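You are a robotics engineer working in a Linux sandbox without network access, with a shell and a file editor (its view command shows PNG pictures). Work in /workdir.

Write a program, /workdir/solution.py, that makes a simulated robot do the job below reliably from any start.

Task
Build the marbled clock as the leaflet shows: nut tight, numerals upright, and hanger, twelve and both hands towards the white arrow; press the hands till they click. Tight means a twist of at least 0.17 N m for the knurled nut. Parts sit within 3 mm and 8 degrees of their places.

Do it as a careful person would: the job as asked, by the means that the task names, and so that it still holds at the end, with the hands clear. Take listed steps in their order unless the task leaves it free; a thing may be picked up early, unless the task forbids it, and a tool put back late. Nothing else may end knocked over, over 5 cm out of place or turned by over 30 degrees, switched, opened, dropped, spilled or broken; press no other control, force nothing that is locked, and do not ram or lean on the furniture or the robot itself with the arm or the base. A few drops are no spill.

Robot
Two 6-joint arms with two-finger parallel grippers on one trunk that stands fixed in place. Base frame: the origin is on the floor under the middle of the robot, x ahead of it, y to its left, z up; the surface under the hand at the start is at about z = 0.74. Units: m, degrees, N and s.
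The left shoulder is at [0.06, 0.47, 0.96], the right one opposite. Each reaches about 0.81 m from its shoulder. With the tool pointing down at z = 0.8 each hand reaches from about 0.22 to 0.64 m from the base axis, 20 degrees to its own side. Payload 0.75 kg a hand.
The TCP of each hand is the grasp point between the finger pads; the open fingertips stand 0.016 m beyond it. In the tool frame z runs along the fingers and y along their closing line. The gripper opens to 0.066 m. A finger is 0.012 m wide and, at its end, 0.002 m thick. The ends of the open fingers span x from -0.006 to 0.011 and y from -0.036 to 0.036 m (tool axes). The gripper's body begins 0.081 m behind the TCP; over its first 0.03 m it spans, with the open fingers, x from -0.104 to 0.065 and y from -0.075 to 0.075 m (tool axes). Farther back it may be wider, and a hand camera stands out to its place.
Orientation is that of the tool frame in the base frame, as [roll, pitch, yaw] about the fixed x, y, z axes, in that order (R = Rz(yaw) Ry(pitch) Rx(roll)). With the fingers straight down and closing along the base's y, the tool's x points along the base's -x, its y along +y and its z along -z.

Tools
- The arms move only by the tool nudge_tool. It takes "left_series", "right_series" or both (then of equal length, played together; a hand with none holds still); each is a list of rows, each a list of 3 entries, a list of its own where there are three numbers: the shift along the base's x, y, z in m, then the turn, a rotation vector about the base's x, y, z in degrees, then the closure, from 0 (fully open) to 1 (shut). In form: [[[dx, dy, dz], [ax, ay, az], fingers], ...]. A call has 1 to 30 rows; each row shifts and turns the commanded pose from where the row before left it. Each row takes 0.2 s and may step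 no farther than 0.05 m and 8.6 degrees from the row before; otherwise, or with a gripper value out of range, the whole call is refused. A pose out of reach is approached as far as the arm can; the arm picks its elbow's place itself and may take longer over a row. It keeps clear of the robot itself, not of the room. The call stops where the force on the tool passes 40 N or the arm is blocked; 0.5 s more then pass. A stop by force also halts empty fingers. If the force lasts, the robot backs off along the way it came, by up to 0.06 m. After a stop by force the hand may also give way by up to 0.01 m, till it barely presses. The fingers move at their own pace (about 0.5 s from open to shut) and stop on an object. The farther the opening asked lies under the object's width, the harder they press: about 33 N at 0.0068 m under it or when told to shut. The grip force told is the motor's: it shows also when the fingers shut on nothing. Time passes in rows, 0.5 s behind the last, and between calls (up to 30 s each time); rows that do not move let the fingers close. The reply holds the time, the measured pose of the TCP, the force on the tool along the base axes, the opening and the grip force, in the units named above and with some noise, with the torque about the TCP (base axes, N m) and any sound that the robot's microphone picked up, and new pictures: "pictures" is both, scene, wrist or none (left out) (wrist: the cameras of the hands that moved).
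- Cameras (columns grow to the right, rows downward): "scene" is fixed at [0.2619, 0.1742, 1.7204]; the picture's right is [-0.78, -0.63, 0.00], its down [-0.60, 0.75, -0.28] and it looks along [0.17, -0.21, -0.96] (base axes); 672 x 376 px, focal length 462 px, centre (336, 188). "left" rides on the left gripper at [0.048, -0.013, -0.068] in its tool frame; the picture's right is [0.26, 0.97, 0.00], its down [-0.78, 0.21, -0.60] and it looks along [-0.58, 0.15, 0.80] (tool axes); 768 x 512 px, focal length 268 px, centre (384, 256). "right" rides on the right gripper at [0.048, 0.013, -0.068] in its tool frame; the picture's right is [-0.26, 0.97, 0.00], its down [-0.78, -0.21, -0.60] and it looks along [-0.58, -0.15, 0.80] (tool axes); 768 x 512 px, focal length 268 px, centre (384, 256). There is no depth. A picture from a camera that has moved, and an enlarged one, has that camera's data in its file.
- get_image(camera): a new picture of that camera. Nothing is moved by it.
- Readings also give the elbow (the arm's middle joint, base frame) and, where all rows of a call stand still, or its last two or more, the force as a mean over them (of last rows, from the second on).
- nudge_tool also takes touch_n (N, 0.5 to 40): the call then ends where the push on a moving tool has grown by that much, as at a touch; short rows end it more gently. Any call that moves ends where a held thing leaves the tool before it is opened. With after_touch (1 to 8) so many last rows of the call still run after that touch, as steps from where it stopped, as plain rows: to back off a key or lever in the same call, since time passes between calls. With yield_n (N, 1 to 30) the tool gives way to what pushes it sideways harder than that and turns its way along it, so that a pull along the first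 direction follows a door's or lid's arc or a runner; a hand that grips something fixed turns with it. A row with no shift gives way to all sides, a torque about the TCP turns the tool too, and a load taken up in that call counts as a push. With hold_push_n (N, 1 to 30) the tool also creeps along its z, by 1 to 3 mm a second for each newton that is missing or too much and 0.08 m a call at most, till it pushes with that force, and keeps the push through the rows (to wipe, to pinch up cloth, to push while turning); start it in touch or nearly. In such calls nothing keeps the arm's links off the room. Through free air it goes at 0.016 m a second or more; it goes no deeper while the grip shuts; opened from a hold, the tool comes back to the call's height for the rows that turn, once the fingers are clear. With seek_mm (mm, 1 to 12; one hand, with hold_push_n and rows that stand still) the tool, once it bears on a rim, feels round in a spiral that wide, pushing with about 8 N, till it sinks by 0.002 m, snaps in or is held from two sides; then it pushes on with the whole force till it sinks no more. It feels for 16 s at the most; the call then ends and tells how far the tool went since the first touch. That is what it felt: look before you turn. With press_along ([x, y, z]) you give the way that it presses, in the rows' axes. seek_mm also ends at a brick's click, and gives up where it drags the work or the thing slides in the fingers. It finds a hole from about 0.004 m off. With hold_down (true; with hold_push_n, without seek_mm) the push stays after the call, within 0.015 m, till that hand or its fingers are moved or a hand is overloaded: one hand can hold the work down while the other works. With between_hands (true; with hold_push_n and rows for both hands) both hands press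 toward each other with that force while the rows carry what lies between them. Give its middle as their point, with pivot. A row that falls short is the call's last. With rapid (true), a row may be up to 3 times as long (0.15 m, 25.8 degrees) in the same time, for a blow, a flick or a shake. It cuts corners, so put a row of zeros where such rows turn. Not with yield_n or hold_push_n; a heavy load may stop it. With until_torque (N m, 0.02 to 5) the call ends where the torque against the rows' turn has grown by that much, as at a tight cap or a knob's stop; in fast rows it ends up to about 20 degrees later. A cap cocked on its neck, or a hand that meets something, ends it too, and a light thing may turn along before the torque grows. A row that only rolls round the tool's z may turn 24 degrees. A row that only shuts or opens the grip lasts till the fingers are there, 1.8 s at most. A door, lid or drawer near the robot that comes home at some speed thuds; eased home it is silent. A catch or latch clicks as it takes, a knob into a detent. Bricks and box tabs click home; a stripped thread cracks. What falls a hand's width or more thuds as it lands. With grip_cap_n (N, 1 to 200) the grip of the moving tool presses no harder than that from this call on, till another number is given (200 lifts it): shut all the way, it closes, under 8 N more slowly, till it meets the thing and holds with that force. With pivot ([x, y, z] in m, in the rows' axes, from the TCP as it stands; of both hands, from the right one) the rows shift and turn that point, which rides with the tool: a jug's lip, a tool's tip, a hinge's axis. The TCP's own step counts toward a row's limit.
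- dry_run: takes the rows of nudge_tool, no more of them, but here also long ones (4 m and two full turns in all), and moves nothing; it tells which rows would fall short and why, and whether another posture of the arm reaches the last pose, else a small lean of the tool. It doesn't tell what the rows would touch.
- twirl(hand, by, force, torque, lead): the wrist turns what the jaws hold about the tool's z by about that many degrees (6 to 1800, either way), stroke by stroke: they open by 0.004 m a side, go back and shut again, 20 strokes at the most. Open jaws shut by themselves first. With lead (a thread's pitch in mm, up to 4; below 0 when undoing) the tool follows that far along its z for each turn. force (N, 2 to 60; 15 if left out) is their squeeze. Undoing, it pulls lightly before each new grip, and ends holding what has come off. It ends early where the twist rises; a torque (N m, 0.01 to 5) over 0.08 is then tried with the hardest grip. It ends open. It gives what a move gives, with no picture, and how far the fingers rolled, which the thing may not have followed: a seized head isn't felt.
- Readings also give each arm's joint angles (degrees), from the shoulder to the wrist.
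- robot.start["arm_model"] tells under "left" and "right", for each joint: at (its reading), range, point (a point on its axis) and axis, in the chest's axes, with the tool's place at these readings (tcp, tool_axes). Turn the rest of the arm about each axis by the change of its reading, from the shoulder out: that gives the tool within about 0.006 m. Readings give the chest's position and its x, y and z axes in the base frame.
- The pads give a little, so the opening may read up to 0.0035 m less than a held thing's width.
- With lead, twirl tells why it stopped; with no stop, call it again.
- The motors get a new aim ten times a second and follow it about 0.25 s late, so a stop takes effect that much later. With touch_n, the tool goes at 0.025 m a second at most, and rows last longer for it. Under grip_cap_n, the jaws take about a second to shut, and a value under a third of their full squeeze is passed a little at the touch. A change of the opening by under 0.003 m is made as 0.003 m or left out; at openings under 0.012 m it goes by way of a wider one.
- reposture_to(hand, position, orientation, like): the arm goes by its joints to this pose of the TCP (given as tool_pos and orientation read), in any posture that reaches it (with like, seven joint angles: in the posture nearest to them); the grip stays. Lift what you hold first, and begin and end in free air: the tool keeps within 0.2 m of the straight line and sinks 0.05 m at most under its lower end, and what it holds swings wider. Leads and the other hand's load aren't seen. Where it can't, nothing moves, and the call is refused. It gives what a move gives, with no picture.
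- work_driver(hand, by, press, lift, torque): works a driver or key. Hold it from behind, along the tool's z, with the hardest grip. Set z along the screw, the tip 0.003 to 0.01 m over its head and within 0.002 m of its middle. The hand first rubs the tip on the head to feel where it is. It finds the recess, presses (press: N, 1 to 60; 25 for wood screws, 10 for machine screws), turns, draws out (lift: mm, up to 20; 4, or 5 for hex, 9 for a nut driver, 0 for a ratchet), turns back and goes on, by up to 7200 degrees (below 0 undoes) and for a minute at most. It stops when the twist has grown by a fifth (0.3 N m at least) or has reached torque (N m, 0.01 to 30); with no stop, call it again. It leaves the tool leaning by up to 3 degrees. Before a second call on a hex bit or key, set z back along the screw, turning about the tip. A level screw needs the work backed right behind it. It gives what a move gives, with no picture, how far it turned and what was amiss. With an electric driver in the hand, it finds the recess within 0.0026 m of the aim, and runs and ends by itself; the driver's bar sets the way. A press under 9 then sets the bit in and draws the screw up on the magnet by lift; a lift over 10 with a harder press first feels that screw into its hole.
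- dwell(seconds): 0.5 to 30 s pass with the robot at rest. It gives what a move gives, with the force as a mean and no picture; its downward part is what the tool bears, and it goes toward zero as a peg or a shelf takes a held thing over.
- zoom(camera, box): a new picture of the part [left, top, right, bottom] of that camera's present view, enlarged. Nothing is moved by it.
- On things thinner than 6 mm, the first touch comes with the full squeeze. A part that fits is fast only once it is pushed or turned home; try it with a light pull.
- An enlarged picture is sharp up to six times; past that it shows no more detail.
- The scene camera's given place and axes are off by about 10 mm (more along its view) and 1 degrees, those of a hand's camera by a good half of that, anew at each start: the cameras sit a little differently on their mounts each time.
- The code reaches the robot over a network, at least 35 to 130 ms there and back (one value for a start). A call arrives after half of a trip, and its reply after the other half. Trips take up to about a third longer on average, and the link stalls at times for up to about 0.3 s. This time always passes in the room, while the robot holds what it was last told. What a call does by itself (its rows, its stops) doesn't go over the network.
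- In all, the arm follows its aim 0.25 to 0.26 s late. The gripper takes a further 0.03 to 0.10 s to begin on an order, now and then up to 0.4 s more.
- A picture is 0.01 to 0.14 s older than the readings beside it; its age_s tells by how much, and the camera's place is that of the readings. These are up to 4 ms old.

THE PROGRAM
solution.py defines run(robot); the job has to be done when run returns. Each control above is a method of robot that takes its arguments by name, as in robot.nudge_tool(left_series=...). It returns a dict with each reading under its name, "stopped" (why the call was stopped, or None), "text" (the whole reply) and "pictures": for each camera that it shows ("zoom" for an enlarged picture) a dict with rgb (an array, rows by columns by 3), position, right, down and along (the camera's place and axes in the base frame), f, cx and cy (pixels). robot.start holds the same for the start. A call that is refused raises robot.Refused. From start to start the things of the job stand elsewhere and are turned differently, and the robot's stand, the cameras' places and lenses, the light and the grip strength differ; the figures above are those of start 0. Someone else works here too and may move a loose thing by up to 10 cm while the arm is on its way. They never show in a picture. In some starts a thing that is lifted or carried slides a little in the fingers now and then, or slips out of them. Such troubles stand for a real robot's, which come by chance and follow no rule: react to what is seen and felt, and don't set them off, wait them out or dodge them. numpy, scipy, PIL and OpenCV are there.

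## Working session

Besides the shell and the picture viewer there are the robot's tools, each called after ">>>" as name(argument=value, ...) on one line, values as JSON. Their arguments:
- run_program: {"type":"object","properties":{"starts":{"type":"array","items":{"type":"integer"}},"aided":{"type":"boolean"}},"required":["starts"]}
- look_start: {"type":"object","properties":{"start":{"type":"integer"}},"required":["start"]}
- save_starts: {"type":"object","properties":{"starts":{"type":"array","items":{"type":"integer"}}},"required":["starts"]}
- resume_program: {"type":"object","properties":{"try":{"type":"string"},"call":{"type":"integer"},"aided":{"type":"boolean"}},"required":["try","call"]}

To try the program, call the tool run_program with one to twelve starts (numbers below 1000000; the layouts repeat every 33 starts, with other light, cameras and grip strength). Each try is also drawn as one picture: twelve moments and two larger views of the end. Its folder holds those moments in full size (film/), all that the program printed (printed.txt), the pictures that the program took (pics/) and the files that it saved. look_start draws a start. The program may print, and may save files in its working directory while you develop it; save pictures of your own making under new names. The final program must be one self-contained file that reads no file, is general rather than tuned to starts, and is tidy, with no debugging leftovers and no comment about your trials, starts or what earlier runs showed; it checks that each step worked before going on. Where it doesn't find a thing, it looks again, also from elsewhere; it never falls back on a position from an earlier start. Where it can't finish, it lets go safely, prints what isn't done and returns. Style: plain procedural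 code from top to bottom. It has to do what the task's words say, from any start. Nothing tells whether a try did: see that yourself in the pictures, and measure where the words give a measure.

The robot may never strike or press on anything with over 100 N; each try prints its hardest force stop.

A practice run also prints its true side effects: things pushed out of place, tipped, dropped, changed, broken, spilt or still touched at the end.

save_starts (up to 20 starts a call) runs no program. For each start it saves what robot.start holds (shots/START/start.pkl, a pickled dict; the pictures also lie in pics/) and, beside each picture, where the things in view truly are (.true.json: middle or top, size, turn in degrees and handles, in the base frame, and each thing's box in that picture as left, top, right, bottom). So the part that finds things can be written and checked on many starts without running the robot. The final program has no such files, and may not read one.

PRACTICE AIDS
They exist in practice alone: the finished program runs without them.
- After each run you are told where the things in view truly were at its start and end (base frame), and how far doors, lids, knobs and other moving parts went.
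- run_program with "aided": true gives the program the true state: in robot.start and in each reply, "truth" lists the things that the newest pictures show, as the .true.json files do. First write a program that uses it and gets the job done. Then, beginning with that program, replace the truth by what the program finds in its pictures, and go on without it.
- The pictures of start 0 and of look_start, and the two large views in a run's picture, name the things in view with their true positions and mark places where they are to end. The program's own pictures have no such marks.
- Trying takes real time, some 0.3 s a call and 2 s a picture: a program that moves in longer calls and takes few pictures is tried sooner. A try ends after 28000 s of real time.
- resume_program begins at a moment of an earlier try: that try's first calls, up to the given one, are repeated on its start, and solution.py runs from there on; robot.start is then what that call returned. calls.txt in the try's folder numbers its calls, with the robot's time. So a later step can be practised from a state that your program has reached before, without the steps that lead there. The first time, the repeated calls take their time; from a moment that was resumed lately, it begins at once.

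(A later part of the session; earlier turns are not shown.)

```bash
cd /workdir && cat src/p9b_job.py
```

```text
# ---------------------------------------------------------------- the nut

TIGHT = 0.25      # N m
NUT_TURNS = 4.5   # the nut needs more than these to come down its thread


def swing_for_nut():
    """The arm, and its grasps from the start to the end of the widest easy stroke about the shaft."""
    headings, leans = np.arange(0, -540, -15.0), np.array([-35, -25, -15, 0, 15, 25, 35])
    rise = 5 * np.sin(np.radians(leans))
    G = pinch(vector(rise, 0, abs(rise) - 1.7), 0, leans)
    poses = shift(*WORLD['face'][:2, 3], NUT_SEATED) @ turn(2, headings)
    possible = np.isfinite(pair_costs('nut', poses, G, room_for('nut')))
    choices = []
    for hand, clear in zip(SIDE, possible):
        cost = np.where(clear, effort(hand, poses[:, None] @ G), np.inf)
        cost[1:] += np.where(abs(np.diff(joints_for(hand, poses[:, None] @ G), axis=0)).max(-1) < 45, 0, np.inf)
        choices += [(cost[k:k + steps + 1, j].max() + 24 / steps + abs(leans[j]) / 30, hand, headings[k], steps, j)
                    for k in range(24) for steps in (3, 4, 6, 8, 10) for j in range(len(leans))]
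    cost, hand, heading, steps, j = min(choices)
    note('swing', cost, hand, heading, steps, leans[j])  #DEV
    return hand, turn(2, heading) @ G[j], 15 * steps


def about_shaft(G, angle):
    """The tool's pose for a grasp of the nut, turned clockwise by an angle."""
    return shift(*WORLD['face'][:2, 3], NUT_SEATED) @ turn(2, -angle) @ G


def swing(hand, G, start, end, free):
    """Turns the tool about the shaft. Gives the twist that resists at the end."""
    path = joints_for(hand, about_shaft(G, np.linspace(start, end, int(abs(end - start) / 8) + 2)[1:]))
    reply = send(hand, commands_along(hand, path), free)
    axis = ARM[hand]['read'][:3, 2]
    return np.dot(reply[hand + '_torque'], axis) / axis[2]


def straighten_face(hand, G):
    """Looks whether the face has wandered, and turns it back under the open fingertips; the hanger follows it."""
    for _ in range(3):
        glide(hand, about_shaft(raised(G, 32), 0))
        follow_face(look(hand))
        error = bearing(WORLD['face'][:3, 0]) - CREEP
        if abs(error) < 2:
            return
        start = max(0, -error)
        settle(hand, about_shaft(raised(G, 3), start), 1.2)
        glide(hand, about_shaft(raised(G, -8), start), 2, False)
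        swing(hand, raised(G, -8), start, start + error, False)
        glide(hand, raised(aim(hand), 12), 3, False)


def tighten_nut(hand, G, sweep, idle):
    """Screws the nut down stroke by stroke till its twist has risen twice by TIGHT over that of the idle strokes.

    A light push keeps the movement in its cradle. Gives whether the nut is tight, and how far it was turned.
    """
    arm = ARM[hand]
    use(hand)
    arm['asked'] = widths('nut')[1]
    travel(hand, about_shaft(raised(G, 30), 0))
    DEV['tag'] = 'screw'  #DEV
    G = raised(G, follow_face(look(hand)))
    turned, risen, above = 0, 0, min(WORLD['nut'][2, 3] - NUT_SEATED, 5.5)
    while risen < 2 and turned < 8 * 360:
        if not risen and (above - turned / 360 < 1.5 or turned % 600 < sweep):
            straighten_face(hand, G)
        grasp = raised(G, max(0.7, above - turned / 400))
        settle(hand, about_shaft(grasp, 0))
        set_opening(hand, 0, False, grip_cap_n=200)
        if not 19 < arm['opening'] < 27:
            break
        angles, twists, rises = [0], [], [0]
        while angles[-1] < sweep and rises[-1] < TIGHT and arm['opening'] > 19:
            angles.append(min(angles[-1] + (5 if rises[-1] > 0.08 or risen else 15), sweep))
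            twists.append(swing(hand, raised(grasp, -3), angles[-2], angles[-1], False))
            friction = [np.interp(angles[-1], *stroke) for stroke in idle[-5:]] or [0.2]
            rises.append(twists[-1] - np.median(friction))
        note('stroke', turned, 'twists', np.array(twists), 'rise', rises[-1], 'tips', fingertips(tool(hand)), 'opening', arm['opening'])  #DEV
        slipped_off = arm['opening'] <= 19 and max(rises) > 0.8 * TIGHT
        risen = risen + 1 if rises[-1] >= TIGHT or np.median(rises) > 0.8 * TIGHT or slipped_off else 0
        if np.median(rises) < 0.1 and not risen and arm['opening'] > 19:
            idle.append((angles[1:], twists))
        turned += angles[-1]
        relax(hand)
        set_opening(hand, widths('nut')[1], False)
        swing(hand, raised(grasp, 2), angles[-1], 0, True)
    set_opening(hand, widths('nut')[1], False)
    glide(hand, raised(aim(hand), 30))
    board_may_have_slid(2.0)
    return risen == 2, turned


# ---------------------------------------------------------------- the job

STEPS = {'hanger': 'hanger on the shaft', 'washer': 'washer on the shaft', 'face': 'face on the shaft',
         'nut': 'nut on and tight', **{name: f'numeral {name} in its socket' for name in PEGS},
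         'hour': 'hour hand pressed on', 'minute': 'minute hand pressed on'}
PART_NAMES = ('face', 'hanger', 'washer', 'twelve', 'six', 'three', 'nine', 'nut', 'minute', 'hour')


def seated(name):
    """Whether a part was last seen on its seat; a hand must have clicked."""
    seat, T, kind = seats(name)[0], WORLD[name], PARTS[name]['kind']
    aside, above = norm(T[:2, 3] - seat[:2, 3]), T[2, 3] - seat[2, 3]
    error = untwist(inverse(seat) @ T)[3:]
    if kind == 'ring':
        return aside < 2.5 and above < (8 if name == 'washer' else 3) and abs(slope(T[:3, 2]) - 90) > 83
    if kind == 'peg':
        return aside < 4 and abs(above) < 2.5 and norm(error) < 7
    if kind == 'pointer':
        return name in STATE['clicked'] and aside < 2.5 and norm(error) < 7
    if kind == 'plate':   # the parts over it will press it flat
        return aside < 2.5 and above < 8 and norm(error[:2]) < 12 and abs(error[2]) < 3
    return aside < 2.5 and abs(above) < 3 and norm(error[:2]) < 5 and abs(error[2]) < 3


def on_shaft(name):
    """Whether a part was last seen threaded on the shaft and about level, or has clicked on to it."""
    T = WORLD[name]
    tilt = slope(T[:3, 2])
    level = tilt < 20 or tilt > 160 and PARTS[name]['kind'] == 'ring'
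    return name in STATE['clicked'] or name not in PEGS and level and norm(T[:2, 3] - seats(name)[0][:2, 3]) < 8


def check_seat(name):
    """Looks at a part's seat from two sides and enters the part if it is found there."""
    DEV['tag'] = 'check_' + name  #DEV
    if name == 'face':
        return inspect_face(np.array([0, 0, FACE_TOP]))
    seat = WORLD[name] = seats(name)[0]
    hand, poses = viewpoints(seat[:3, 3], 855, (-45, 45))
    use(hand)
    ARM[hand]['asked'] = WIDEST
    views, offsets = [], []
    for T in poses:
        travel(hand, T)
        view = look(hand)
        offsets.append(follow_face(view) if STATE['face_on'] else 0.0)
        views.append(zoom_on(hand, apply(seat, 1.3 * np.vstack(PARTS[name]['bodies']))))
    del WORLD[name]
    seat = seats(name)[0]
    yaws = (0, -7, 7) if PARTS[name]['kind'] in ('plate', 'pointer') else (0,)
    heights, play = ((0,), 0.3) if name == 'hanger' else ((0, 3, 6, -3, -6), 2)
    spread = [1.5, 1.5, play, play, play, 6]
    T, share = max((fit_part(name, views, raised(seat, z) @ turn(2, yaw), spread, (2.5,) + FINE)
                    for z in heights for yaw in yaws), key=lambda fit: fit[1])
    T, match = read_numeral(name, views, T) if name in PEGS else (T, 1.0)
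    note('check', name, untwist(inverse(seat) @ T), 'share', share, 'match', match, 'offsets', np.array(offsets))  #DEV
    if share > (0.3 if name == 'hanger' else 0.5) and match > 0.8:
        WORLD[name] = raised(T, -np.mean(offsets))


def bring(name, done=seated, aside=False):
    """Moves a part, finding it anew each time, until it lies as wanted. Gives whether it does."""
    STATE['handling'], place = name, None
    for attempt in range(13):
        if name not in WORLD and not find([name], place):
            return False
        if done(name) or attempt == 12:
            return done(name)
        place = reseat(name, attempt / 3) if on_shaft(name) and not aside else move(name, aside, attempt / 3)
        if norm((place - seats(name)[0][:3, 3])[:2]) < 8:
            check_seat(name)
        if name not in WORLD:
            inspect(name, place)


def out_of_the_way(name):
    """Whether a loose part can still be taken once the face is on."""
    return norm(WORLD[name][:2, 3]) > 112 and norm(np.vstack(bodies_at(name, WORLD[name]))[:, :2]).min() > 88


def fit_face_on():
    """Clears the loose parts from where the face will be and puts it on."""
    loose = PART_NAMES[3:]
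    forget_moved(loose)
    for name in loose:
        bring(name, out_of_the_way, aside=True)
    if not bring('face'):
        return False
    WORLD['face'] = shift(*WORLD['face'][:2, 3], FACE_TOP) @ turn(2, bearing(WORLD['face'][:3, 0]))
    STATE['face_on'] = True
    return True


def screw_nut_down():
    """Tightens the nut and checks, by the turns that it took or else by its height, that it is down on the face."""
    stroke, idle, turned = swing_for_nut(), [], 0
    for _ in range(3):
        tight, angle = tighten_nut(*stroke, idle)
        turned += angle
        if tight and turned > NUT_TURNS * 360:
            WORLD['nut'] = shift(*WORLD['face'][:2, 3], NUT_SEATED)
            return True
        check_seat('nut')
        if tight and 'nut' in WORLD and WORLD['nut'][2, 3] < NUT_SEATED + 3:
            return True
        if not bring('nut'):
            break
    return False


def pegs_still_in():
    """Looks whether all numerals are still in their sockets, and puts back any that is not."""
    forget_moved(PEGS)
    return all(bring(name) for name in PEGS)


def fit(name):
    """Does the leaflet's step for a part. Gives whether it has worked."""
    if name == 'face':
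        return fit_face_on()
    if name == 'hour' and not pegs_still_in():
        return False
    return bring(name) and (name != 'nut' or screw_nut_down())


def withdraw():
    """Puts back whatever is still held and takes both arms away from the clock."""
    for hand, arm in ARM.items():
        if arm['holds']:
            if norm(arm['origin'][:2, 3]) > 10:
                put_back(hand)
            let_go(hand)
    for hand in SIDE:
        park(hand)


def build(to_do):
    """Goes through the leaflet's steps in their order, and strikes each off the list once it has worked."""
    find(PART_NAMES)
    checkpoint('found')  #DEV
    while to_do and fit(to_do[0]):
        done_step(to_do[0], True)  #DEV
        to_do.pop(0)
    if to_do: done_step(to_do[0], False)  #DEV
    if not to_do and not pegs_still_in():
        to_do += [name for name in PEGS if name not in WORLD or not seated(name)]


def run(robot):
    robot = Counted(robot)  #DEV
    to_do = list(STEPS)
    try:
        if wake_up(robot) and calibrate_arm('left') and calibrate_arm('right'):
            build(to_do)
        else:
            print('The green board was not found.')
    except (robot.Refused, ValueError, LookupError) as trouble:
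        print('The work was broken off:', trouble)
        import traceback; traceback.print_exc()  #DEV
    withdraw()
    finish()  #DEV
    if to_do:
        print('Not done:', ', '.join(STEPS[name] for name in to_do) + '.')
    elif abs(bearing(WORLD['face'][:3, 0])) > 8:
        print('Not done: the parts are on, but the twelve does not point the way of the arrow.')
    else:
        print('The clock is built.')
```

```bash
cd /workdir && cat src/p1_geom.py src/p2_move.py
```

```text
"""Builds the marbled clock with two arms.

Lengths are in mm and angles in degrees. Poses are 4 x 4 matrices in the board's frame: the origin
lies under the shaft, x points the way of the white arrow, and z is the height over the floor.
"""
import itertools
import re

import cv2
import numpy as np
from scipy import ndimage
from scipy.spatial.transform import Rotation
import pickle, time  #DEV


# ---------------------------------------------------------------- geometry

def frame(rotation=np.eye(3), position=(0, 0, 0)):
    T = np.zeros(np.broadcast_shapes(np.shape(rotation)[:-2], np.shape(position)[:-1]) + (4, 4))
    T[..., :3, :3], T[..., :3, 3], T[..., 3, 3] = rotation, position, 1
    return T


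def vector(*parts):
    return np.stack(np.broadcast_arrays(*parts), -1).astype(float)


def shift(x, y, z):
    return frame(position=vector(x, y, z))


def turn(axis, angle):
    """The pose turned by an angle about axis 0 (x), 1 (y) or 2 (z)."""
    c, s = np.cos(np.radians(angle)), np.sin(np.radians(angle))
    i, j = (axis + 1) % 3, (axis + 2) % 3
    T = np.zeros(np.shape(angle) + (4, 4))
    T[..., i, i], T[..., i, j], T[..., j, i], T[..., j, j] = c, -s, s, c
    T[..., axis, axis] = T[..., 3, 3] = 1
    return T


def twist(v):
    """The pose given by a shift v[:3] and a rotation vector v[3:]."""
    return frame(cv2.Rodrigues(np.radians(v[3:6], dtype=float))[0], v[:3])


def untwist(T):
    return np.r_[T[:3, 3], Rotation.from_matrix(T[:3, :3]).as_rotvec(degrees=True)]


def inverse(T):
    return np.linalg.inv(T)


def apply(T, points):
    """Carries points by a pose; with a stack of poses, by each of them."""
    offset = T[..., :3, 3] if np.ndim(points) == 1 else T[..., None, :3, 3]
    return np.asarray(points) @ np.swapaxes(T[..., :3, :3], -1, -2) + offset


def raised(T, height):
    return shift(0, 0, height) @ T


def wrap(angle):
    return (angle + 180) % 360 - 180


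def bearing(v):
    return np.degrees(np.arctan2(v[..., 1], v[..., 0]))


def slope(v):
    """The angle between a direction and straight up."""
    return np.degrees(np.arctan2(norm(v[..., :2]), v[..., 2]))


def norm(v):
    return np.linalg.norm(v, axis=-1)


def ring(radius, z, count=24, x=0.0, y=0.0):
    a = np.arange(count) * 2 * np.pi / count
    return np.c_[x + radius * np.cos(a), y + radius * np.sin(a), np.full(count, float(z))]


def rectangle(x0, x1, y0, y1, z):
    return np.array([[x0, y0, z], [x1, y0, z], [x1, y1, z], [x0, y1, z]], float)


# ---------------------------------------------------------------- the arms

SIDE = {'right': 1.0, 'left': -1.0}
OTHER = {'right': 'left', 'left': 'right'}
SHOULDER = {'right': np.array([60.0, -470.0, 960.0]), 'left': np.array([60.0, 470.0, 960.0])}
UPPER_ARM, FOREARM, HAND, KNEE = 305.85, 300.0, 199.7, 11.227
JOINT_LOW = np.array([-170, -100, 22, -165, 12, -169])
JOINT_HIGH = np.array([170, 70, 160, 165, 121, 169])
WIDEST = 66.0

STATE = {}   # the robot and the board's place
ARM = {}     # per arm: readings, command, calibration
WORLD = {}   # per part: its pose as last seen


def arccos(x):
    return np.degrees(np.arccos(np.clip(x, -1, 1)))


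def forward(hand, q):
    """The tool's pose in the base frame as the motors read it."""
    s, q = SIDE[hand], np.moveaxis(q, -1, 0)
    waist = turn(2, s * q[0])
    fore = waist @ turn(1, q[1] + q[2] - 90)
    T = fore @ turn(0, s * q[3]) @ turn(1, q[4]) @ turn(0, s * q[5]) @ turn(1, 90)
    upper = (waist @ turn(1, q[1] + KNEE))[..., :3, 2]
    T[..., :3, 3] = SHOULDER[hand] + UPPER_ARM * upper + FOREARM * fore[..., :3, 0] + HAND * T[..., :3, 2]
    return T


def backward(hand, T):
    """The joint angles for a tool pose in the base frame; out of reach, the arm is stretched."""
    s = SIDE[hand]
    wrist = T[..., :3, 3] - HAND * T[..., :3, 2] - SHOULDER[hand]
    d = norm(wrist)
    bend = arccos((d * d - UPPER_ARM ** 2 - FOREARM ** 2) / (2 * UPPER_ARM * FOREARM))
    rise = arccos((d * d + UPPER_ARM ** 2 - FOREARM ** 2) / (2 * UPPER_ARM * d))
    q1, q2 = slope(wrist) - rise - KNEE, bend + KNEE
    M = turn(1, 90 - q1 - q2) @ turn(2, -bearing(wrist)) @ T @ turn(1, -90)
    return vector(s * bearing(wrist), q1, q2, s * bearing(vector(-M[..., 2, 0], M[..., 1, 0])),
                  arccos(M[..., 0, 0]), s * bearing(M[..., 0, [2, 1]]))


def arm_errors(hand, x):
    """Splits an arm's calibration into the stand's pose, the joints' offsets and the tool's offset."""
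    stand = shift(*SHOULDER[hand]) @ twist(x[:6]) @ shift(*-SHOULDER[hand])
    return STATE['board_from_base'] @ stand, x[6:12], twist(x[12:18] + x[18:24])


def tool_at(hand, q, x=None):
    """Where the tool truly is, in the board's frame, when the motors read q."""
    stand, offsets, tool = arm_errors(hand, ARM[hand]['x'] if x is None else x)
    return stand @ forward(hand, q + offsets) @ tool


def joints_for(hand, T):
    """What the motors read when the tool truly is at T."""
    stand, offsets, tool = ARM[hand]['errors']
    return backward(hand, inverse(stand) @ T @ inverse(tool)) - offsets


def tool(hand):
    return tool_at(hand, ARM[hand]['q'])


TIP = np.array([3.5, 0.0, 16.0])   # the middle of the fingertips' edge in the tool's frame


def pinch(point, heading, lean):
    """The tool's pose with its fingertips at a point.

    The camera's side faces the heading, and the fingers lean that way; at a lean of 30 degrees the
    camera is straight over the fingertips.
    """
    return frame(position=point) @ turn(2, heading) @ turn(1, -lean) @ turn(0, 180) @ shift(*-TIP)


def fingertips(T):
    return apply(T, TIP)


def finger_hull(opening, side, length=22.0):
    """The corners of the end of one finger in the tool's frame."""
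    return np.array([[x, side * (opening / 2 + y), 16 - d] for d in (0, length)
                     for x in (-1.5 - 0.344 * d, 8.43 + 0.196 * d)
                     for y in (-0.07 + 0.091 * d, 1.59 + 0.449 * d)])


FINGER_ROOT = np.array([[x, y, z] for z, xs, ys in ((-18, (-13, 15), (5, 17)), (-27, (-18, 18), (7, 33)),
                                                    (-65, (-28, 25), (8, 60))) for x in xs for y in ys], float)


# ---------------------------------------------------------------- moving

SAG = np.array([0.0, -1.1, -0.4, 0.0, -0.3, 0.0])
TRAVEL_HEIGHT = 842.0


def slack_at(q):
    """A joint stays put until its command has moved so far, either way; the shoulder's load adds to that."""
    return np.array([0.22, 0.47 + 0.0062 * max(q[1], 10), 0.35, 0.07, 0.1, 0.18])


def within_slack(lead, q):
    return np.clip(lead, -slack_at(q), slack_at(q))


def listen(reply):
    """Notes a click of the part that is being handled."""
    if re.search('heard:.*(snap|click)', reply['text']):
        STATE['clicked'].add(STATE['handling'])
        note('HEARD', STATE['handling'], reply['text'][-200:].split('\n')[-1], 'left_tool_pos' in reply or 'right_tool_pos' in reply)  #DEV


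def read(reply):
    """Takes the readings of both arms from a reply."""
    listen(reply)
    for hand, arm in ARM.items():
        if hand + '_tool_pos' not in reply:
            continue
        rotation = Rotation.from_euler('xyz', reply[hand + '_orientation'], degrees=True).as_matrix()
        arm['read'] = frame(rotation, np.array(reply[hand + '_tool_pos']) * 1000)
        arm['q'], arm['link'] = backward(hand, arm['read']), None
        arm['opening'] = reply[hand + '_opening'] * 1000
        arm['force'] = np.array(reply[hand + '_wrist_force'])  #DEV
    STATE['time'] = reply['time']  #DEV
    return reply


def rows_to(hand, goal):
    """The rows of nudge_tool that lead the joints' command to a goal; what rounding leaves over is carried on."""
    arm = ARM[hand]
    for count in itertools.count(1):
        poses = [forward(hand, q) for q in np.linspace(arm['command'], goal, count + 1)]
        if all(norm(step[:3]) < 45 and norm(step[3:]) < 8.3
               for step in (untwist(inverse(A) @ B) for A, B in zip(poses, poses[1:]))):
            break
    rows = []
    for T in poses[1:]:
        step = np.round(T[:3, 3] - arm['sent'][:3, 3], 1)
        rotation = np.round(untwist(T @ inverse(arm['sent']))[3:], 2)
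        arm['sent'] = frame(twist(np.r_[0, 0, 0, rotation])[:3, :3] @ arm['sent'][:3, :3], arm['sent'][:3, 3] + step)
        rows.append([list(step / 1000), list(rotation), float(1 - arm['asked'] / WIDEST)])
    arm['slack'] = within_slack(arm['slack'] + goal - arm['command'], goal)
    arm['command'] = goal
    return rows


def assume_command(hand, command, in_step):
    arm = ARM[hand]
    arm['command'], arm['sent'], arm['in_step'] = command, forward(hand, command), in_step


def send(hand, commands, free=True, **options):
    """Leads the joints' command through a list of values. A free move ends with nothing in the tool's way."""
    arm = ARM[hand]
    rows = [row for goal in commands for row in rows_to(hand, np.clip(goal, JOINT_LOW, JOINT_HIGH))]
    for first in range(0, len(rows), 30):
        reply = read(STATE['robot'].nudge_tool(**{hand + '_series': rows[first:first + 30]}, **options))
        trace('send', hand, reply, len(rows), options)  #DEV
        if reply['stopped']:
            assume_command(hand, arm['q'] + arm['lag'] + arm['slack'], False)
            return reply
    behind = arm['command'] - arm['slack'] - arm['q'] - arm['lag']
    if free and abs(behind).max() < 3:
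        arm['lag'] += 0.7 * behind
    elif free:
        note('BEHIND', hand, behind, arm['q'])  #DEV
        arm['in_step'] = False
    return reply


def commands_along(hand, path):
    """The commands that make the joints follow a path, with their slack taken up ahead of each move."""
    arm = ARM[hand]
    slack, last, commands = arm['slack'], arm['command'] - arm['lag'] - arm['slack'], []
    for q in path:
        step = q - last
        moving = abs(step) > 0.02
        slack = np.where(moving, np.sign(step) * slack_at(q), slack)
        last = np.where(moving, q, last)
        commands.append(last + arm['lag'] + slack)
    return commands


def line(hand, A, B, step):
    """The joint angles along the straight line from tool pose A to B, without A itself."""
    a, b = fingertips(A), fingertips(B)
    rotation = untwist(inverse(A) @ B)[3:]
    count = int(max(1, np.ceil(norm(b - a) / step), np.ceil(norm(rotation) / min(step, 8))))
    path = []
    for t in np.arange(1, count + 1) / count:
        R = (A @ twist(np.r_[0, 0, 0, rotation * t]))[:3, :3]
        path.append(joints_for(hand, frame(R, a + (b - a) * t - R @ TIP)))
    return path


def aim(hand):
    """The pose that the tool would have if nothing were in its way."""
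    arm = ARM[hand]
    return tool_at(hand, arm['command'] - arm['lag'] - arm['slack'])


def glide(hand, T, step=8.0, free=True, **options):
    """Moves straight to T by so many mm a row."""
    return send(hand, commands_along(hand, line(hand, aim(hand), T, step)), free, **options)


def set_posture(hand, q):
    """Goes to the joint angles q in free air and makes the command known again."""
    arm = ARM[hand]
    T = forward(hand, q + SAG)
    orientation = Rotation.from_matrix(T[:3, :3]).as_euler('xyz', degrees=True)
    try:
        read(STATE['robot'].reposture_to(hand=hand, position=list(T[:3, 3] / 1000), orientation=list(orientation),
                                         like=list(np.insert(q + SAG, 2, 0))))
    except STATE['robot'].Refused:
        note('REFUSED', hand, q)  #DEV
        return
    assume_command(hand, q + SAG, True)
    arm['lag'] = SAG.copy()
    arm['slack'] = within_slack(q - arm['q'], q)


def at_height(T, height):
    return raised(T, max(0.0, height - fingertips(T)[2]))


def off_leaflet(T):
    """The tool's pose drawn back as far as the gripper needs to pass the leaflet."""
    foot, half = STATE['leaflet']
    x, y, z = apply(inverse(foot) @ T, GRIPPER).T
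    return shift(-((x + 12 - LEAFLET_LEAN * z) * (abs(y) < half + 20) * (z < 280)).max(initial=0), 0, 0) @ T


def travel(hand, T, height=TRAVEL_HEIGHT):
    """Goes up, over everything on the table and straight down to T."""
    arm = ARM[hand]
    here = aim(hand)
    if norm(untwist(inverse(here) @ T)[3:]) < 12 and norm((fingertips(here) - fingertips(T))[:2]) < 10:
        return glide(hand, T, 15)
    over_here, over_there = at_height(here, height), at_height(T, height)
    path = line(hand, here, over_here, 20)
    if not arm['in_step']:
        send(hand, commands_along(hand, path))
        set_posture(hand, path[-1])
        path = path[-1:]
    start, goal = path[-1], joints_for(hand, over_there)
    path.append(start)
    count = int(np.ceil(abs((goal - start) / [4, 4, 5, 8, 8, 8]).max())) + 1
    for q in np.linspace(start, goal, count + 1)[1:]:
        between = tool_at(hand, q)
        clear = off_leaflet(at_height(between, height - 1))
        path.append(q if np.allclose(clear, between) else joints_for(hand, clear))
    if fingertips(T)[2] < height:
        path += [goal] + line(hand, over_there, T, 12)
    else:
        path[-1] = goal
    return send(hand, commands_along(hand, path))


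def set_opening(hand, opening, free=True, **options):
    """Opens or shuts the fingers where the tool stands."""
    ARM[hand]['asked'] = opening
    return send(hand, [ARM[hand]['command']], free, **options)


def miss(hand, T, q=None):
    """How far the held part, or else the fingertips, are from where they would be with the tool at T."""
    arm = ARM[hand]
    point = arm['grip'][:3, 3] if arm['holds'] else TIP
    return apply(T, point) - apply(tool_at(hand, arm['q'] if q is None else q), point)


def wrist_bend(hand, way):
    """How the wrist's first two joints must bend to take the held part, or the fingertips, so far sideways."""
    q, T = ARM[hand]['q'], tool(hand)
    levers = np.array([-miss(hand, T, q + 0.1 * e)[:2] for e in np.eye(6)[3:5]]) / 0.1
    return np.r_[0, 0, 0, np.linalg.solve(levers @ levers.T + 0.05 * np.eye(2), levers @ way[:2]), 0]


def trim(hand, T, tolerance):
    """Takes out what the tool misses T by sideways, by bending the wrist, which has the least slack."""
    arm = ARM[hand]
    for _ in range(4):
        if norm(miss(hand, T)[:2]) > tolerance:
            q = arm['command'] - arm['lag'] - arm['slack'] + wrist_bend(hand, miss(hand, T))
            send(hand, commands_along(hand, [q]))


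def park(hand):
    """Swings an arm out to its own side, high over the table."""
    arm = ARM[hand]
    if arm['parked']:
        return
    q = np.array([-5.0, -9.0, 108.0, 0.0, 75.0, np.clip(arm['q'][5], -150, 150)])
    travel(hand, tool_at(hand, q), max(TRAVEL_HEIGHT + 40, min(fingertips(tool(hand))[2], 950)))
    arm['parked'] = True


def use(hand):
    """Clears the table for one arm."""
    park(OTHER[hand])
    ARM[hand]['parked'] = False


STIFFNESS = np.array([43, 265, 227, 10.4, 37, 10.4])   # of the joints, in N m a radian


def yield_for(hand, point, force):
    """How far the joints' command must lead them for a point of the tool to push with a force."""
    q = ARM[hand]['q']
    here = apply(tool_at(hand, q), point)
    levers = np.array([apply(tool_at(hand, q + 0.1 * e), point) - here for e in np.eye(6)]) / np.radians(0.1) / 1000
    return np.degrees(levers @ force / STIFFNESS)
```

```bash
cd /workdir && cat src/p4_models.py src/p5_see.py
```

```text
# ---------------------------------------------------------------- the parts, and what stands in the way

def prism(corners, low, high):
    """A convex body whose outline is mirrored about its x axis."""
    return np.array([[x, side * y, z] for z in (low, high) for x, y in corners for side in (1, -1)], float)


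def drum(radius, low, high, count=48, x=0.0, y=0.0):
    return np.vstack([ring(radius, low, count, x, y), ring(radius, high, count, x, y)])


def part(kind, colour, radius, half, bodies, holes=()):
    """A part's origin is the middle of what the fingers take: so wide in radius and so high in half."""
    core = np.array([14.0 if kind == 'plate' else 0, 0, 0])
    skin = np.vstack([body.mean(0) + (body[::max(1, len(body) // 12)] - body.mean(0)) * share
                      for body in (bodies[:1] if kind == 'peg' else bodies) for share in (0.4, 0.85)])
    return {'kind': kind, 'colour': colour, 'radius': radius, 'half': half, 'bodies': bodies, 'holes': holes,
            'core': core, 'skin': skin}


def peg(colour):
    head = np.vstack([drum(10.5, -4.5, 3.7), ring(9.7, 4.5, 48)])
    stem = np.vstack([prism([(-4, 4), (4, 4)], -10, -4.5), rectangle(-2.5, 2.5, -2.5, 2.5, -11.5)])
    return part('peg', colour, 10.5, 4.5, [head, stem])


def pointer(colour, half, blade, holes):
    tail = [(-16, 3), (-5, 3)]
    return part('pointer', colour, 8.5, half,
                [drum(8.5, -half, half), prism(tail, -half, 2 - half), prism(blade, -half, 2 - half)], holes)


PARTS = {
    'hanger': part('plate', 'steel', 13, 1, [prism([(-13, 9), (-9, 13), (26, 13), (41, 7)], -1, 1)],
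                   [(0, 4.6), (33, 3.2)]),
    'washer': part('ring', 'red', 15, 1.5, [drum(15, -1.5, 1.5)], [(0, 4.3)]),
    'nut': part('ring', 'brass', 12.3, 4.5, [drum(12.5, -4.5, 4.5, 12)], [(0, 4.2)]),
    'twelve': peg('red'), 'three': peg('yellow'), 'six': peg('green'), 'nine': peg('orange'),
    'hour': pointer('black', 4, [(5, 3.5), (28, 5), (40, 0)], [(0, 2.7)]),
    'minute': pointer('white', 5.5, [(5, 2.45), (40.6, 3.5), (58, 0)], []),
    'face': part('face', 'blue', FACE_RADIUS, 4, [drum(FACE_RADIUS, -FACE_THICKNESS, 0)]),
}
PEGS = {'twelve': 0, 'three': -90, 'six': 180, 'nine': 90}   # the bearings of their sockets

FIXTURES = (
    [rectangle(-160, 160, -300, 300, BOARD), rectangle(-45, 45, -45, 45, 765), rectangle(-28, 28, -28, 28, 769),
     ring(4, 794), ring(2.6, SHAFT_TOP), rectangle(6, 34, -284, -123, 762), ring(37, 782, 24, 0, 205),
     rectangle(85, 125, -142, -128, 760), rectangle(98, 112, -207, -193, 760),
     rectangle(-145, 105, -560, -335, 790), rectangle(138, 450, -600, -338, 826), rectangle(-300, 400, 325, 640, 810)]
    + [ring(8, POST_TOP, 12, x, y) for x in (-46.5, 46.5) for y in (-46.5, 46.5)])
MAP_CORNER = np.array([-450, -650])
LEAFLET_LEAN = 0.36


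def bodies_at(name, T):
    return [apply(T, body) for body in PARTS[name]['bodies']]


def height_map(without=()):
    """The height of whatever stands on the table, mm by mm."""
    heights = np.full((1300, 1000), TABLE, np.float32)
    bodies = FIXTURES + [body for name, T in WORLD.items() if name not in without for body in bodies_at(name, T)]
    foot, half = STATE['leaflet']
    bodies += [apply(foot, rectangle(LEAFLET_LEAN * h, 250, -half, half, h + 5)) for h in range(0, 265, 5)]
    for body in sorted(bodies, key=lambda body: body[:, 2].max()):
        paint(heights, body[:, :2] - MAP_CORNER, body[:, 2].max())
    return heights


def widened(heights, radius):
    return cv2.dilate(heights, cv2.getStructuringElement(cv2.MORPH_ELLIPSE, (2 * radius + 1, 2 * radius + 1)))


def height_under(heights, points):
    column, row = np.moveaxis(np.round(points[..., :2] - MAP_CORNER).astype(int), -1, 0)
    return heights[np.clip(row, 0, heights.shape[0] - 1), np.clip(column, 0, heights.shape[1] - 1)]


# ---------------------------------------------------------------- choosing poses of the tool

# Points on the gripper's body: its rail, the block on its back, the camera and the wrist.
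GRIPPER = np.array([[x, y, z] for xs, ys, z in (
    ((-28, 4, 36), range(-75, 76, 25), -81), ((-28, 36), (-75, 75), -120), ((-80, -55), (-25, 0, 25), -81),
    ((-104,), (-25, 0, 25), -90), ((-104,), (-25, 25), -125), ((48,), (-22, 22), -62), ((68,), (-22, 22), -75),
    ((-45, 45), (-45, 45), -200)) for x in xs for y in ys], float)


def finger_points(shut, wide):
    """Points on the fingers' ends all the way between two openings, and on their roots."""
    ends = [[x, side * y, 16 - d] for d in (0, 3, 7, 12, 18, 26) for side in (1, -1)
            for x in np.linspace(-1.5 - 0.344 * d, 8.43 + 0.196 * d, 3)
            for y in (shut / 2 + 1, wide / 2 + 1.59 + 0.449 * d)]
    roots = [(np.minimum(FINGER_ROOT, 42) + [0, wide / 2, 0]) * [1, side, 1] for side in (1, -1)]
    return np.array(ends), np.vstack(roots)


def effort(hand, T):
    """How badly some tool poses suit an arm: stretched it aims poorly; out of its reach this is infinite."""
    q = joints_for(hand, T)
    margin = np.minimum(q - JOINT_LOW, JOINT_HIGH - q)[..., [0, 3, 4, 5]].min(-1)
    elbow = q[..., 2] + min(0, ARM[hand]['x'][8])
    corners = apply(forward(hand, q), np.vstack([GRIPPER, TIP]))
    off_stand = np.maximum(corners[..., 0] - 192, corners[..., 2] - 851).min(-1) > 0
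    off_shoulder = norm(corners[..., :2] - SHOULDER[hand][:2]).min(-1) > 190
    cost = (np.maximum(70 - elbow, 0) / 22) ** 2 + (np.maximum(14 - margin, 0) / 10) ** 2
    cost += np.maximum(q[..., 1] - 65, 0) ** 2 / 3
    within = (margin > 3) & (elbow > 30) & (q[..., 2] < 150) & (q[..., 1] > -95) & (q[..., 1] < 70)
    return np.where(within & off_stand & off_shoulder, cost, np.inf)


def viewpoints(point, height, sideways=(0,), hands=tuple(SIDE), heading=None):
    """An arm and its poses, side by side with the fingertips at a height, for looking down at a point."""
    headings, leans = (a.ravel() for a in np.meshgrid(np.arange(0, 360, 10.0), (20, 30, 40, 50)))
    back = (height - 690) * (0.31 + (leans - 30) / 64)
    T = np.array([shift(*point[:2], height) @ turn(2, headings) @ pinch(vector(-back, y, 0), 0, leans)
                  for y in sideways])
    clear = (apply(T, GRIPPER)[..., 2] - height_under(height_map(), apply(T, GRIPPER))).min(-1) > 30
    choices = []
    for hand in hands:
        cost = np.where(clear, effort(hand, T), np.inf).max(0) + ((leans - 30) / 15) ** 2 + 0.7 * ARM[hand]['parked']
        if heading is None:
            cost += abs(joints_for(hand, T[0]) - ARM[hand]['q']).max(-1) / 150
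        else:
            cost += abs(wrap(headings - heading)) / 30
        choices.append((cost.min(), hand, T[:, cost.argmin()]))
    cost, hand, poses = min(choices, key=lambda choice: choice[0])
    return hand, list(poses) if np.isfinite(cost) else []


def calibrate_arm(hand):
    """Finds the camera's seat on the hand, then the arm's errors from a few views of the board."""
    use(hand)
    side = SIDE[hand]

    def visit(x, y, height, heading):
        for T in viewpoints((x, y * side), height, hands=[hand], heading=heading * side)[1]:
            travel(hand, T)

    for place in ((-50, -100, 900, 0), (100, -100, 880, 40), (-60, -230, 880, -40), (100, 60, 880, 0)):
        visit(*place)
        if calibrate_mount(hand):
            break
    fitted = 0
    for place in 2 * ((-20, -60, 990, 0), (0, -80, 980, 45), (0, -40, 900, 90), (30, 0, 860, -20), (0, 0, 960, -30)):
        visit(*place)
        view = snap(hand)
        if calibrate(view):
            fitted += 1
            if fitted == 1:
                balance_colours(view)
        if fitted == 4:
            return True
    return False


def zoom_on(hand, points):
    """An enlarged picture of some points, as the hand's camera sees them now."""
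    pixels = project(dict(ARM[hand]['lens'], camera=tool(hand) @ ARM[hand]['mount']), points)
    low, high = pixels.min(0), pixels.max(0)
    k = np.clip(((high - low) / [3, 2]).max() * 1.25 + 6, 43, 255)
    middle = np.clip((low + high) / 2, [1.5 * k, k], [768 - 1.5 * k, 512 - k])
    return snap(hand, [int(v) for v in np.r_[middle - [1.5 * k, k], middle + [1.5 * k, k]]])


# ---------------------------------------------------------------- seeing the small parts

# Per colour: the range of its hue (the bearing of its chroma) and its least strength.
HUES = {'red': (-25, 15, 0.5), 'green': (-135, -108, 0.4), 'yellow': (-102, -62, 0.36), 'orange': (-98, -58, 0.3),
        'brass': (-112, -62, 0.36), 'wood': (-62, -42, 0.33)}
ARROW = np.array([[91, -14, BOARD], [91, 14, BOARD], [121, 0, BOARD]])


def hue_mask(rgb, colour):
    tint = vector(*chroma(rgb))
    low, high, least = HUES[colour]
    mask = (bearing(tint) > low) & (bearing(tint) < high) & (norm(tint) > least)
    return mask | (rgb[..., :2].min(-1) > 250) if colour == 'brass' else mask


def grey_mask(view, rgb, colour):
    """Where a view is grey, and lighter or darker than the board or the table about it."""
    red, blue = chroma(rgb)
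    grey = (red > -0.085) & (red < 0.09) & (blue > -0.2) & (blue < 0.16) & (view['hidden'] == 0)
    x, y, _ = np.moveaxis(on_level(view, vector(*np.indices(grey.shape)[::-1]), BOARD), -1, 0)
    on_board = (abs(x) < 159.5) & (abs(y) < 299.5)
    table = ~on_board & grey & (x > -195) & (x < 230) & (abs(y) < 330)
    light, green = rgb[..., 1], on_board & (greenness(rgb) > 0.5)
    board_light = np.percentile(light[green], 70) if green.sum() > 500 else 150
    sigma = 20 * view['f'] / (view['camera'][2, 3] - BOARD) / 8
    around = [cv2.resize(blur(np.float32(a[::8, ::8]), sigma), grey.shape[::-1]) for a in (light * table, table)]
    table_light = (around[0] + 0.01 * board_light) / (around[1] + 0.008)
    if colour == 'black':
        dark = (rgb.max(-1) < 0.33 * board_light) & (red < 0.15)
        return dark | grey & np.where(on_board, light < board_light, light < 0.6 * table_light)
    least = 0.55 * board_light
    return grey & np.where(on_board, light > least, light > np.minimum(1.1 * table_light, 250))


def colour_mask(view, name):
    """1 where a view has a part's colour, 0 where it hasn't, and a half where that can't be told."""
    rgb, colour = blur(view['rgb'], 0.8), PARTS[name]['colour']
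    mask = hue_mask(rgb, colour) if colour in HUES else grey_mask(view, rgb, colour)
    unknown = view['hidden'].copy()
    if colour in ('white', 'steel', 'brass') and not view['held']:
        paint(unknown, project(view, ARROW))
    mask = ndimage.binary_fill_holes(mask & (unknown == 0))
    return np.where(unknown > 0, 0.5, mask).astype(np.float32)


def pixels_per_mm(view, point):
    return view['f'] / apply(inverse(view['camera']), point)[2]


def face_rims(name, eye):
    """The edges of the flat side that a part turns to an eye, which is given in the part's frame."""
    part = PARTS[name]
    z = np.sign(eye[2]) * part['half']
    rims = [round_rim(radius, z, 16, x, hole=True) for x, radius in part['holes']]
    if part['kind'] != 'plate':
        rims.append(round_rim(part['radius'] - (0.8 if part['kind'] == 'peg' and z > 0 else 0), z, 48))
    return np.vstack(rims) if abs(eye[2]) > 0.3 * norm(eye) else np.zeros((0, 6))


def from_face(points):
    """How far some points are from the face's axis."""
    return norm((points - WORLD['face'][:3, 3])[..., :2])


def part_edges(view, name, T, reach, mask=None):
    """Finds a part's edges within so many mm of a pose: by its outline in a mask, or else all of them by contrast.

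    Gives the points in the part's frame, the edges' pixels, their normals and which were found.
    """
    camera, bodies = inverse(T) @ view['camera'], PARTS[name]['bodies']
    scale = pixels_per_mm(view, T[:3, 3])
    points, normals = outline(view, bodies, camera, scale)
    if PARTS[name]['kind'] == 'peg':
        points, normals = points[points[:, 2] > -4.51], normals[points[:, 2] > -4.51]
    rims = face_rims(name, camera[:3, 3])
    if mask is None and len(rims):
        points, normals = np.vstack([points, rims[:, :3]]), np.vstack([normals, rim_normals(view, rims, camera)])
    pixels = project(view, points, camera)
    seen = sample(view['hidden'] if mask is None else np.uint8(mask == 0.5), pixels[None], 1)[0] == 0
    if 'face' in WORLD and T[2, 3] < WORLD['face'][2, 3] - 14:
        seen &= from_face(on_level(view, pixels, WORLD['face'][2, 3] - 4)) > FACE_RADIUS + 3
    if seen.sum() < 8:
        return points[:0], pixels[:0], normals[:0], seen[:0]
    edges, found = search_edges(view, pixels[seen], normals[seen], max(reach * scale, 1.5), mask)
    return points[seen], edges, normals[seen], found


def fit_part(name, views, guess, spread, reaches, masks=None, axes=np.eye(4), start=None):
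    """Lays a part's edges over those in some views. Gives its pose and the share of edges that agree.

    The spread tells how far the guess may be off along and about the axes.
    """
    prior = np.diag(1 / np.asarray(spread, float) ** 2)
    about = frame(axes[:3, :3], guess[:3, 3])
    rest = inverse(about) @ guess
    v = np.zeros(6) if start is None else untwist(inverse(about) @ start @ inverse(rest))
    scales = [pixels_per_mm(view, guess[:3, 3]) for view in views]
    if min(scales) < 0:
        return guess, 0.0
    for reach in reaches:
        matches = [part_edges(view, name, about @ twist(v) @ rest, reach, mask)
                   for view, mask in zip(views, masks or [None] * len(views))]

        def misfit(v):
            T = about @ twist(v) @ rest
            return np.concatenate([((project(view, apply(T, points)) - edges) * normals).sum(1)[found] / scale
                                   for view, scale, (points, edges, normals, found) in zip(views, scales, matches)])

        v, _ = solve_pose(misfit, v, prior, reach / 3, 2)
    count = sum(len(match[0]) for match in matches)
    return about @ twist(v) @ rest, (abs(misfit(v)) < reaches[-1] / 2).sum() / max(count, 30 * len(views))


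def under_face(points):
    """Whether any of some points lie under the face, or nearly so."""
    if 'face' not in WORLD:
        return False
    return from_face(points).min() < FACE_RADIUS + 4 and points[..., 2].min() < WORLD['face'][2, 3] - 14


def gap_under(name, T, heights):
    """How far a part is from resting on what is under it; on the clock and on the face that can't be told."""
    points = np.vstack(bodies_at(name, T) + [T[:3, 3] - [0, 0, PARTS[name]['half']]])
    if norm(T[:2, 3]) < 30 or 'face' in WORLD and from_face(T[:3, 3]) < FACE_RADIUS and not under_face(points):
        return 0.0
    return (points[:, 2] - height_under(heights, points)).min()


def attitudes(name):
    """Ways in which a part might lie, each with all its turns about the vertical that must be told apart."""
    kind, yaws = PARTS[name]['kind'], turn(2, np.arange(0, 360, 4.0))
    if kind == 'plate':
        return [yaws]
    if kind == 'pointer':
        return [yaws @ turn(1, 8 * abs(np.sin(np.radians(roll)))) @ turn(0, roll) for roll in range(0, 360, 45)]
    return [turn(2, [yaw]) @ turn(1, tilt) for tilt, step in ((0, 360), (22, 60), (43, 30), (66, 30), (88, 24))
            for yaw in range(0, 360, step)]


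def stem_evidence(views, T):
    """From -1 to 1: whether a peg's stem shows where this pose puts it in sight."""
    votes = []
    for view in views:
        eye = apply(inverse(T), view['camera'][:3, 3])
        colours = sample(view['rgb'], project(view, apply(T, rectangle(-2, 2, -2, 2, -10)))[None])
        votes.append((2 * hue_mask(colours, 'wood').mean() - 1) * (eye[2] < 0.3 * norm(eye)))
    return np.mean(votes)


def squared(T):
    """The pose made level or upright, where it is nearly so."""
    axis = np.cross(T[:3, 2], [0, 0, 1]) + 1e-9
    excess = (slope(T[:3, 2]) + 45) % 90 - 45
    return frame((twist(np.r_[0, 0, 0, axis / norm(axis) * excess * (abs(excess) < 13)]) @ T)[:3, :3], T[:3, 3])


def search_part(name, views, around):
    """Finds how a part lies near a place, in views from two sides. Gives its pose and a score, 0 if it isn't there."""
    part, heights = PARTS[name], height_map(WORLD)
    masks = [colour_mask(view, name) for view in views]
    coarse, fine = ([blur(mask, sigma * pixels_per_mm(view, around)) for view, mask in zip(views, masks)]
                    for sigma in (0.5 * part['radius'], 1.0))

    def cover(images, points):
        return sum(sample(image, project(view, points)) for view, image in zip(views, images))

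    steps = np.arange(-26, 27, 1.0)
    grid = around * [1, 1, 0] + vector(steps[:, None, None], steps[:, None], np.arange(742, 805, 1.0))
    core = grid.reshape(-1, 3)[cover(coarse, grid).argmax()]
    places = shift(*(core + 3 * np.array(list(itertools.product((0, -1, 1), repeat=3)))).T)
    skin = part['skin']
    rough = []
    for turns in attitudes(name):
        guesses = (places[:, None] @ turns @ shift(*-part['core'])).reshape(-1, 4, 4)
        guess = guesses[cover(fine, apply(guesses, skin)).mean(-1).argmax()]
        rough.append(fit_part(name, views, guess, [6, 6, 6, 2, 2, 4], (4, 2.5, 1.5), masks))
    tries = []
    for T, outline_share in rough[:1] + sorted(rough[1:], key=lambda fit: -fit[1])[:7]:
        for T in [T, T @ turn(0, 180)] if part['kind'] == 'peg' else [T]:
            T, share = fit_part(name, views, T, [2, 2, 2, 6, 6, 6], FINE)
            stem = stem_evidence(views, T) if part['kind'] == 'peg' else 0
            afloat = max(abs(gap_under(name, T, heights)) - 2, 0)
            tries.append((share + 0.5 * outline_share + 0.2 * stem - 0.03 * afloat, share, outline_share, T))
    score, share, outline_share, T = max(tries, key=lambda entry: entry[0])
    gap = gap_under(name, squared(T), heights)
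    resting = raised(squared(T), -gap * (abs(gap) < 9))
    poses, shares = zip(*(fit_part(name, [view], resting, [3, 3, 0.1, 0.1, 0.1, 4], (4, 2.5) + FINE) for view in views))
    if np.mean(shares) > share - 0.1 and norm(poses[0][:3, 3] - poses[1][:3, 3]) < 4:
        T = poses[0] @ twist(untwist(inverse(poses[0]) @ poses[1]) / 2)
        score += max(0, np.mean(shares) - share) / 2
    note('search', name, T[:3, 3], 'tilt', slope(T[:3, 2]), 'outline', outline_share, 'share', share, 'gap', gap, np.mean(shares), score)  #DEV
    return T, score * (score > 0.75 and share > 0.4 and outline_share > 0.5)


# The pegs' numerals in cells of 0.5 mm; the middle of the head lies under the ninth row.
NUMERALS = dict(zip(PEGS, zip(*(row.split() for row in """
......++.........+++++.... .....++++..... .....++++..... .....+++......
....####+.......#######+.. ...########... ....######+... ...+######+...
..+######......#########+. ..##########.. ...########+.. ..#########...
.+#######.....####+.+####. .+###...+###.. ..####..+###.. ..###+..####..
.###+####.....###+...+###. .+##+....###+. ..###....++... .+###....###..
.++..####.....+++....+###. .........###.. .+##+......... .###+....###+.
.....####............####. ........+###.. .###+..++..... .###+....+###.
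.....####...........+###+. .....++####... .###+#####+... .####....####.
.....####..........+####.. .....####+.... .##########+.. .+###+..+####.
.....####.........+####... .....######... .####+..+###.. ..###########.
.....####........+####.... ........+###.. .###+....###+. ...######+###.
.....####.......#####..... .........+##+. .###+....+##+. ....++++.+##+.
.....####......+###+...... ..++.....+###. .+##+....+##+. .........###+.
.....####.....+###+....... .###+....####. .+###....###+. ..+++....###..
.....####.....####+++++++. .+###+..+###+. ..###+..+###.. ..###+..###+..
.###########+.###########+ ..##########.. ..+########+.. ..#########...
.###########+.###########+ ...+#######... ...+######+... ...#######....
.+++++++++++..+++++++++++. .....++++..... ......+++..... .....+++......
.......................... .............. .............. ..............
.......................... .............. .............. ..............
.......................... .............. +++++++++++++. +++++++++++++.
.......................... .............. ############## ##############
.......................... .............. ############## ##############
""".strip().splitlines()))))


def read_numeral(name, views, T):
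    """Turns a peg's pose about its axis until its x points up the numeral. Gives that and how well it matches."""
    views = [view for view in views if slope(apply(inverse(T), view['camera'][:3, 3]) - [0, 0, 4.5]) < 68]
    if not views:
        return T, 0.0
    images = [np.log(blur(view['rgb'][..., 1], 0.3 * pixels_per_mm(view, T[:3, 3])) + 10) for view in views]
    steps = 8.75 - 0.5 * np.arange(36)
    grid = vector(steps[:, None], steps, 4.5)
    inside = norm(grid[..., :2]) < 8.8
    x, y, _ = grid[inside].T
    shades = np.linalg.qr(np.array([x ** i * y ** j for i in range(4) for j in range(4 - i)]).T)[0]

    def detail(values):
        values = values - values @ shades @ shades.T
        return values / (norm(values)[..., None] + 1e-6)

    cells = np.array([['.+#'.index(c) for c in row.center(36, '.')] for row in NUMERALS[name]], np.float32)
    ink = detail(blur(np.pad(cells, ((9, 4), (0, 0))), 0.7)[inside])

    def match(turns):
        points = apply(T @ shift(*np.indices((5, 5)).reshape(2, -1, 1) * 0.4 - 0.8, 0) @ turn(2, turns), grid[inside])
        return np.mean([abs(detail(sample(image, project(view, points))) @ ink).max(0)
                        for view, image in zip(views, images)], 0)

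    turns = np.arange(0, 360, 6.0)
    turns = turns[match(turns).argmax()] + np.arange(-5, 5.1, 0.5)
    scores = match(turns)
    return T @ turn(2, turns[scores.argmax()]), scores.max()
```

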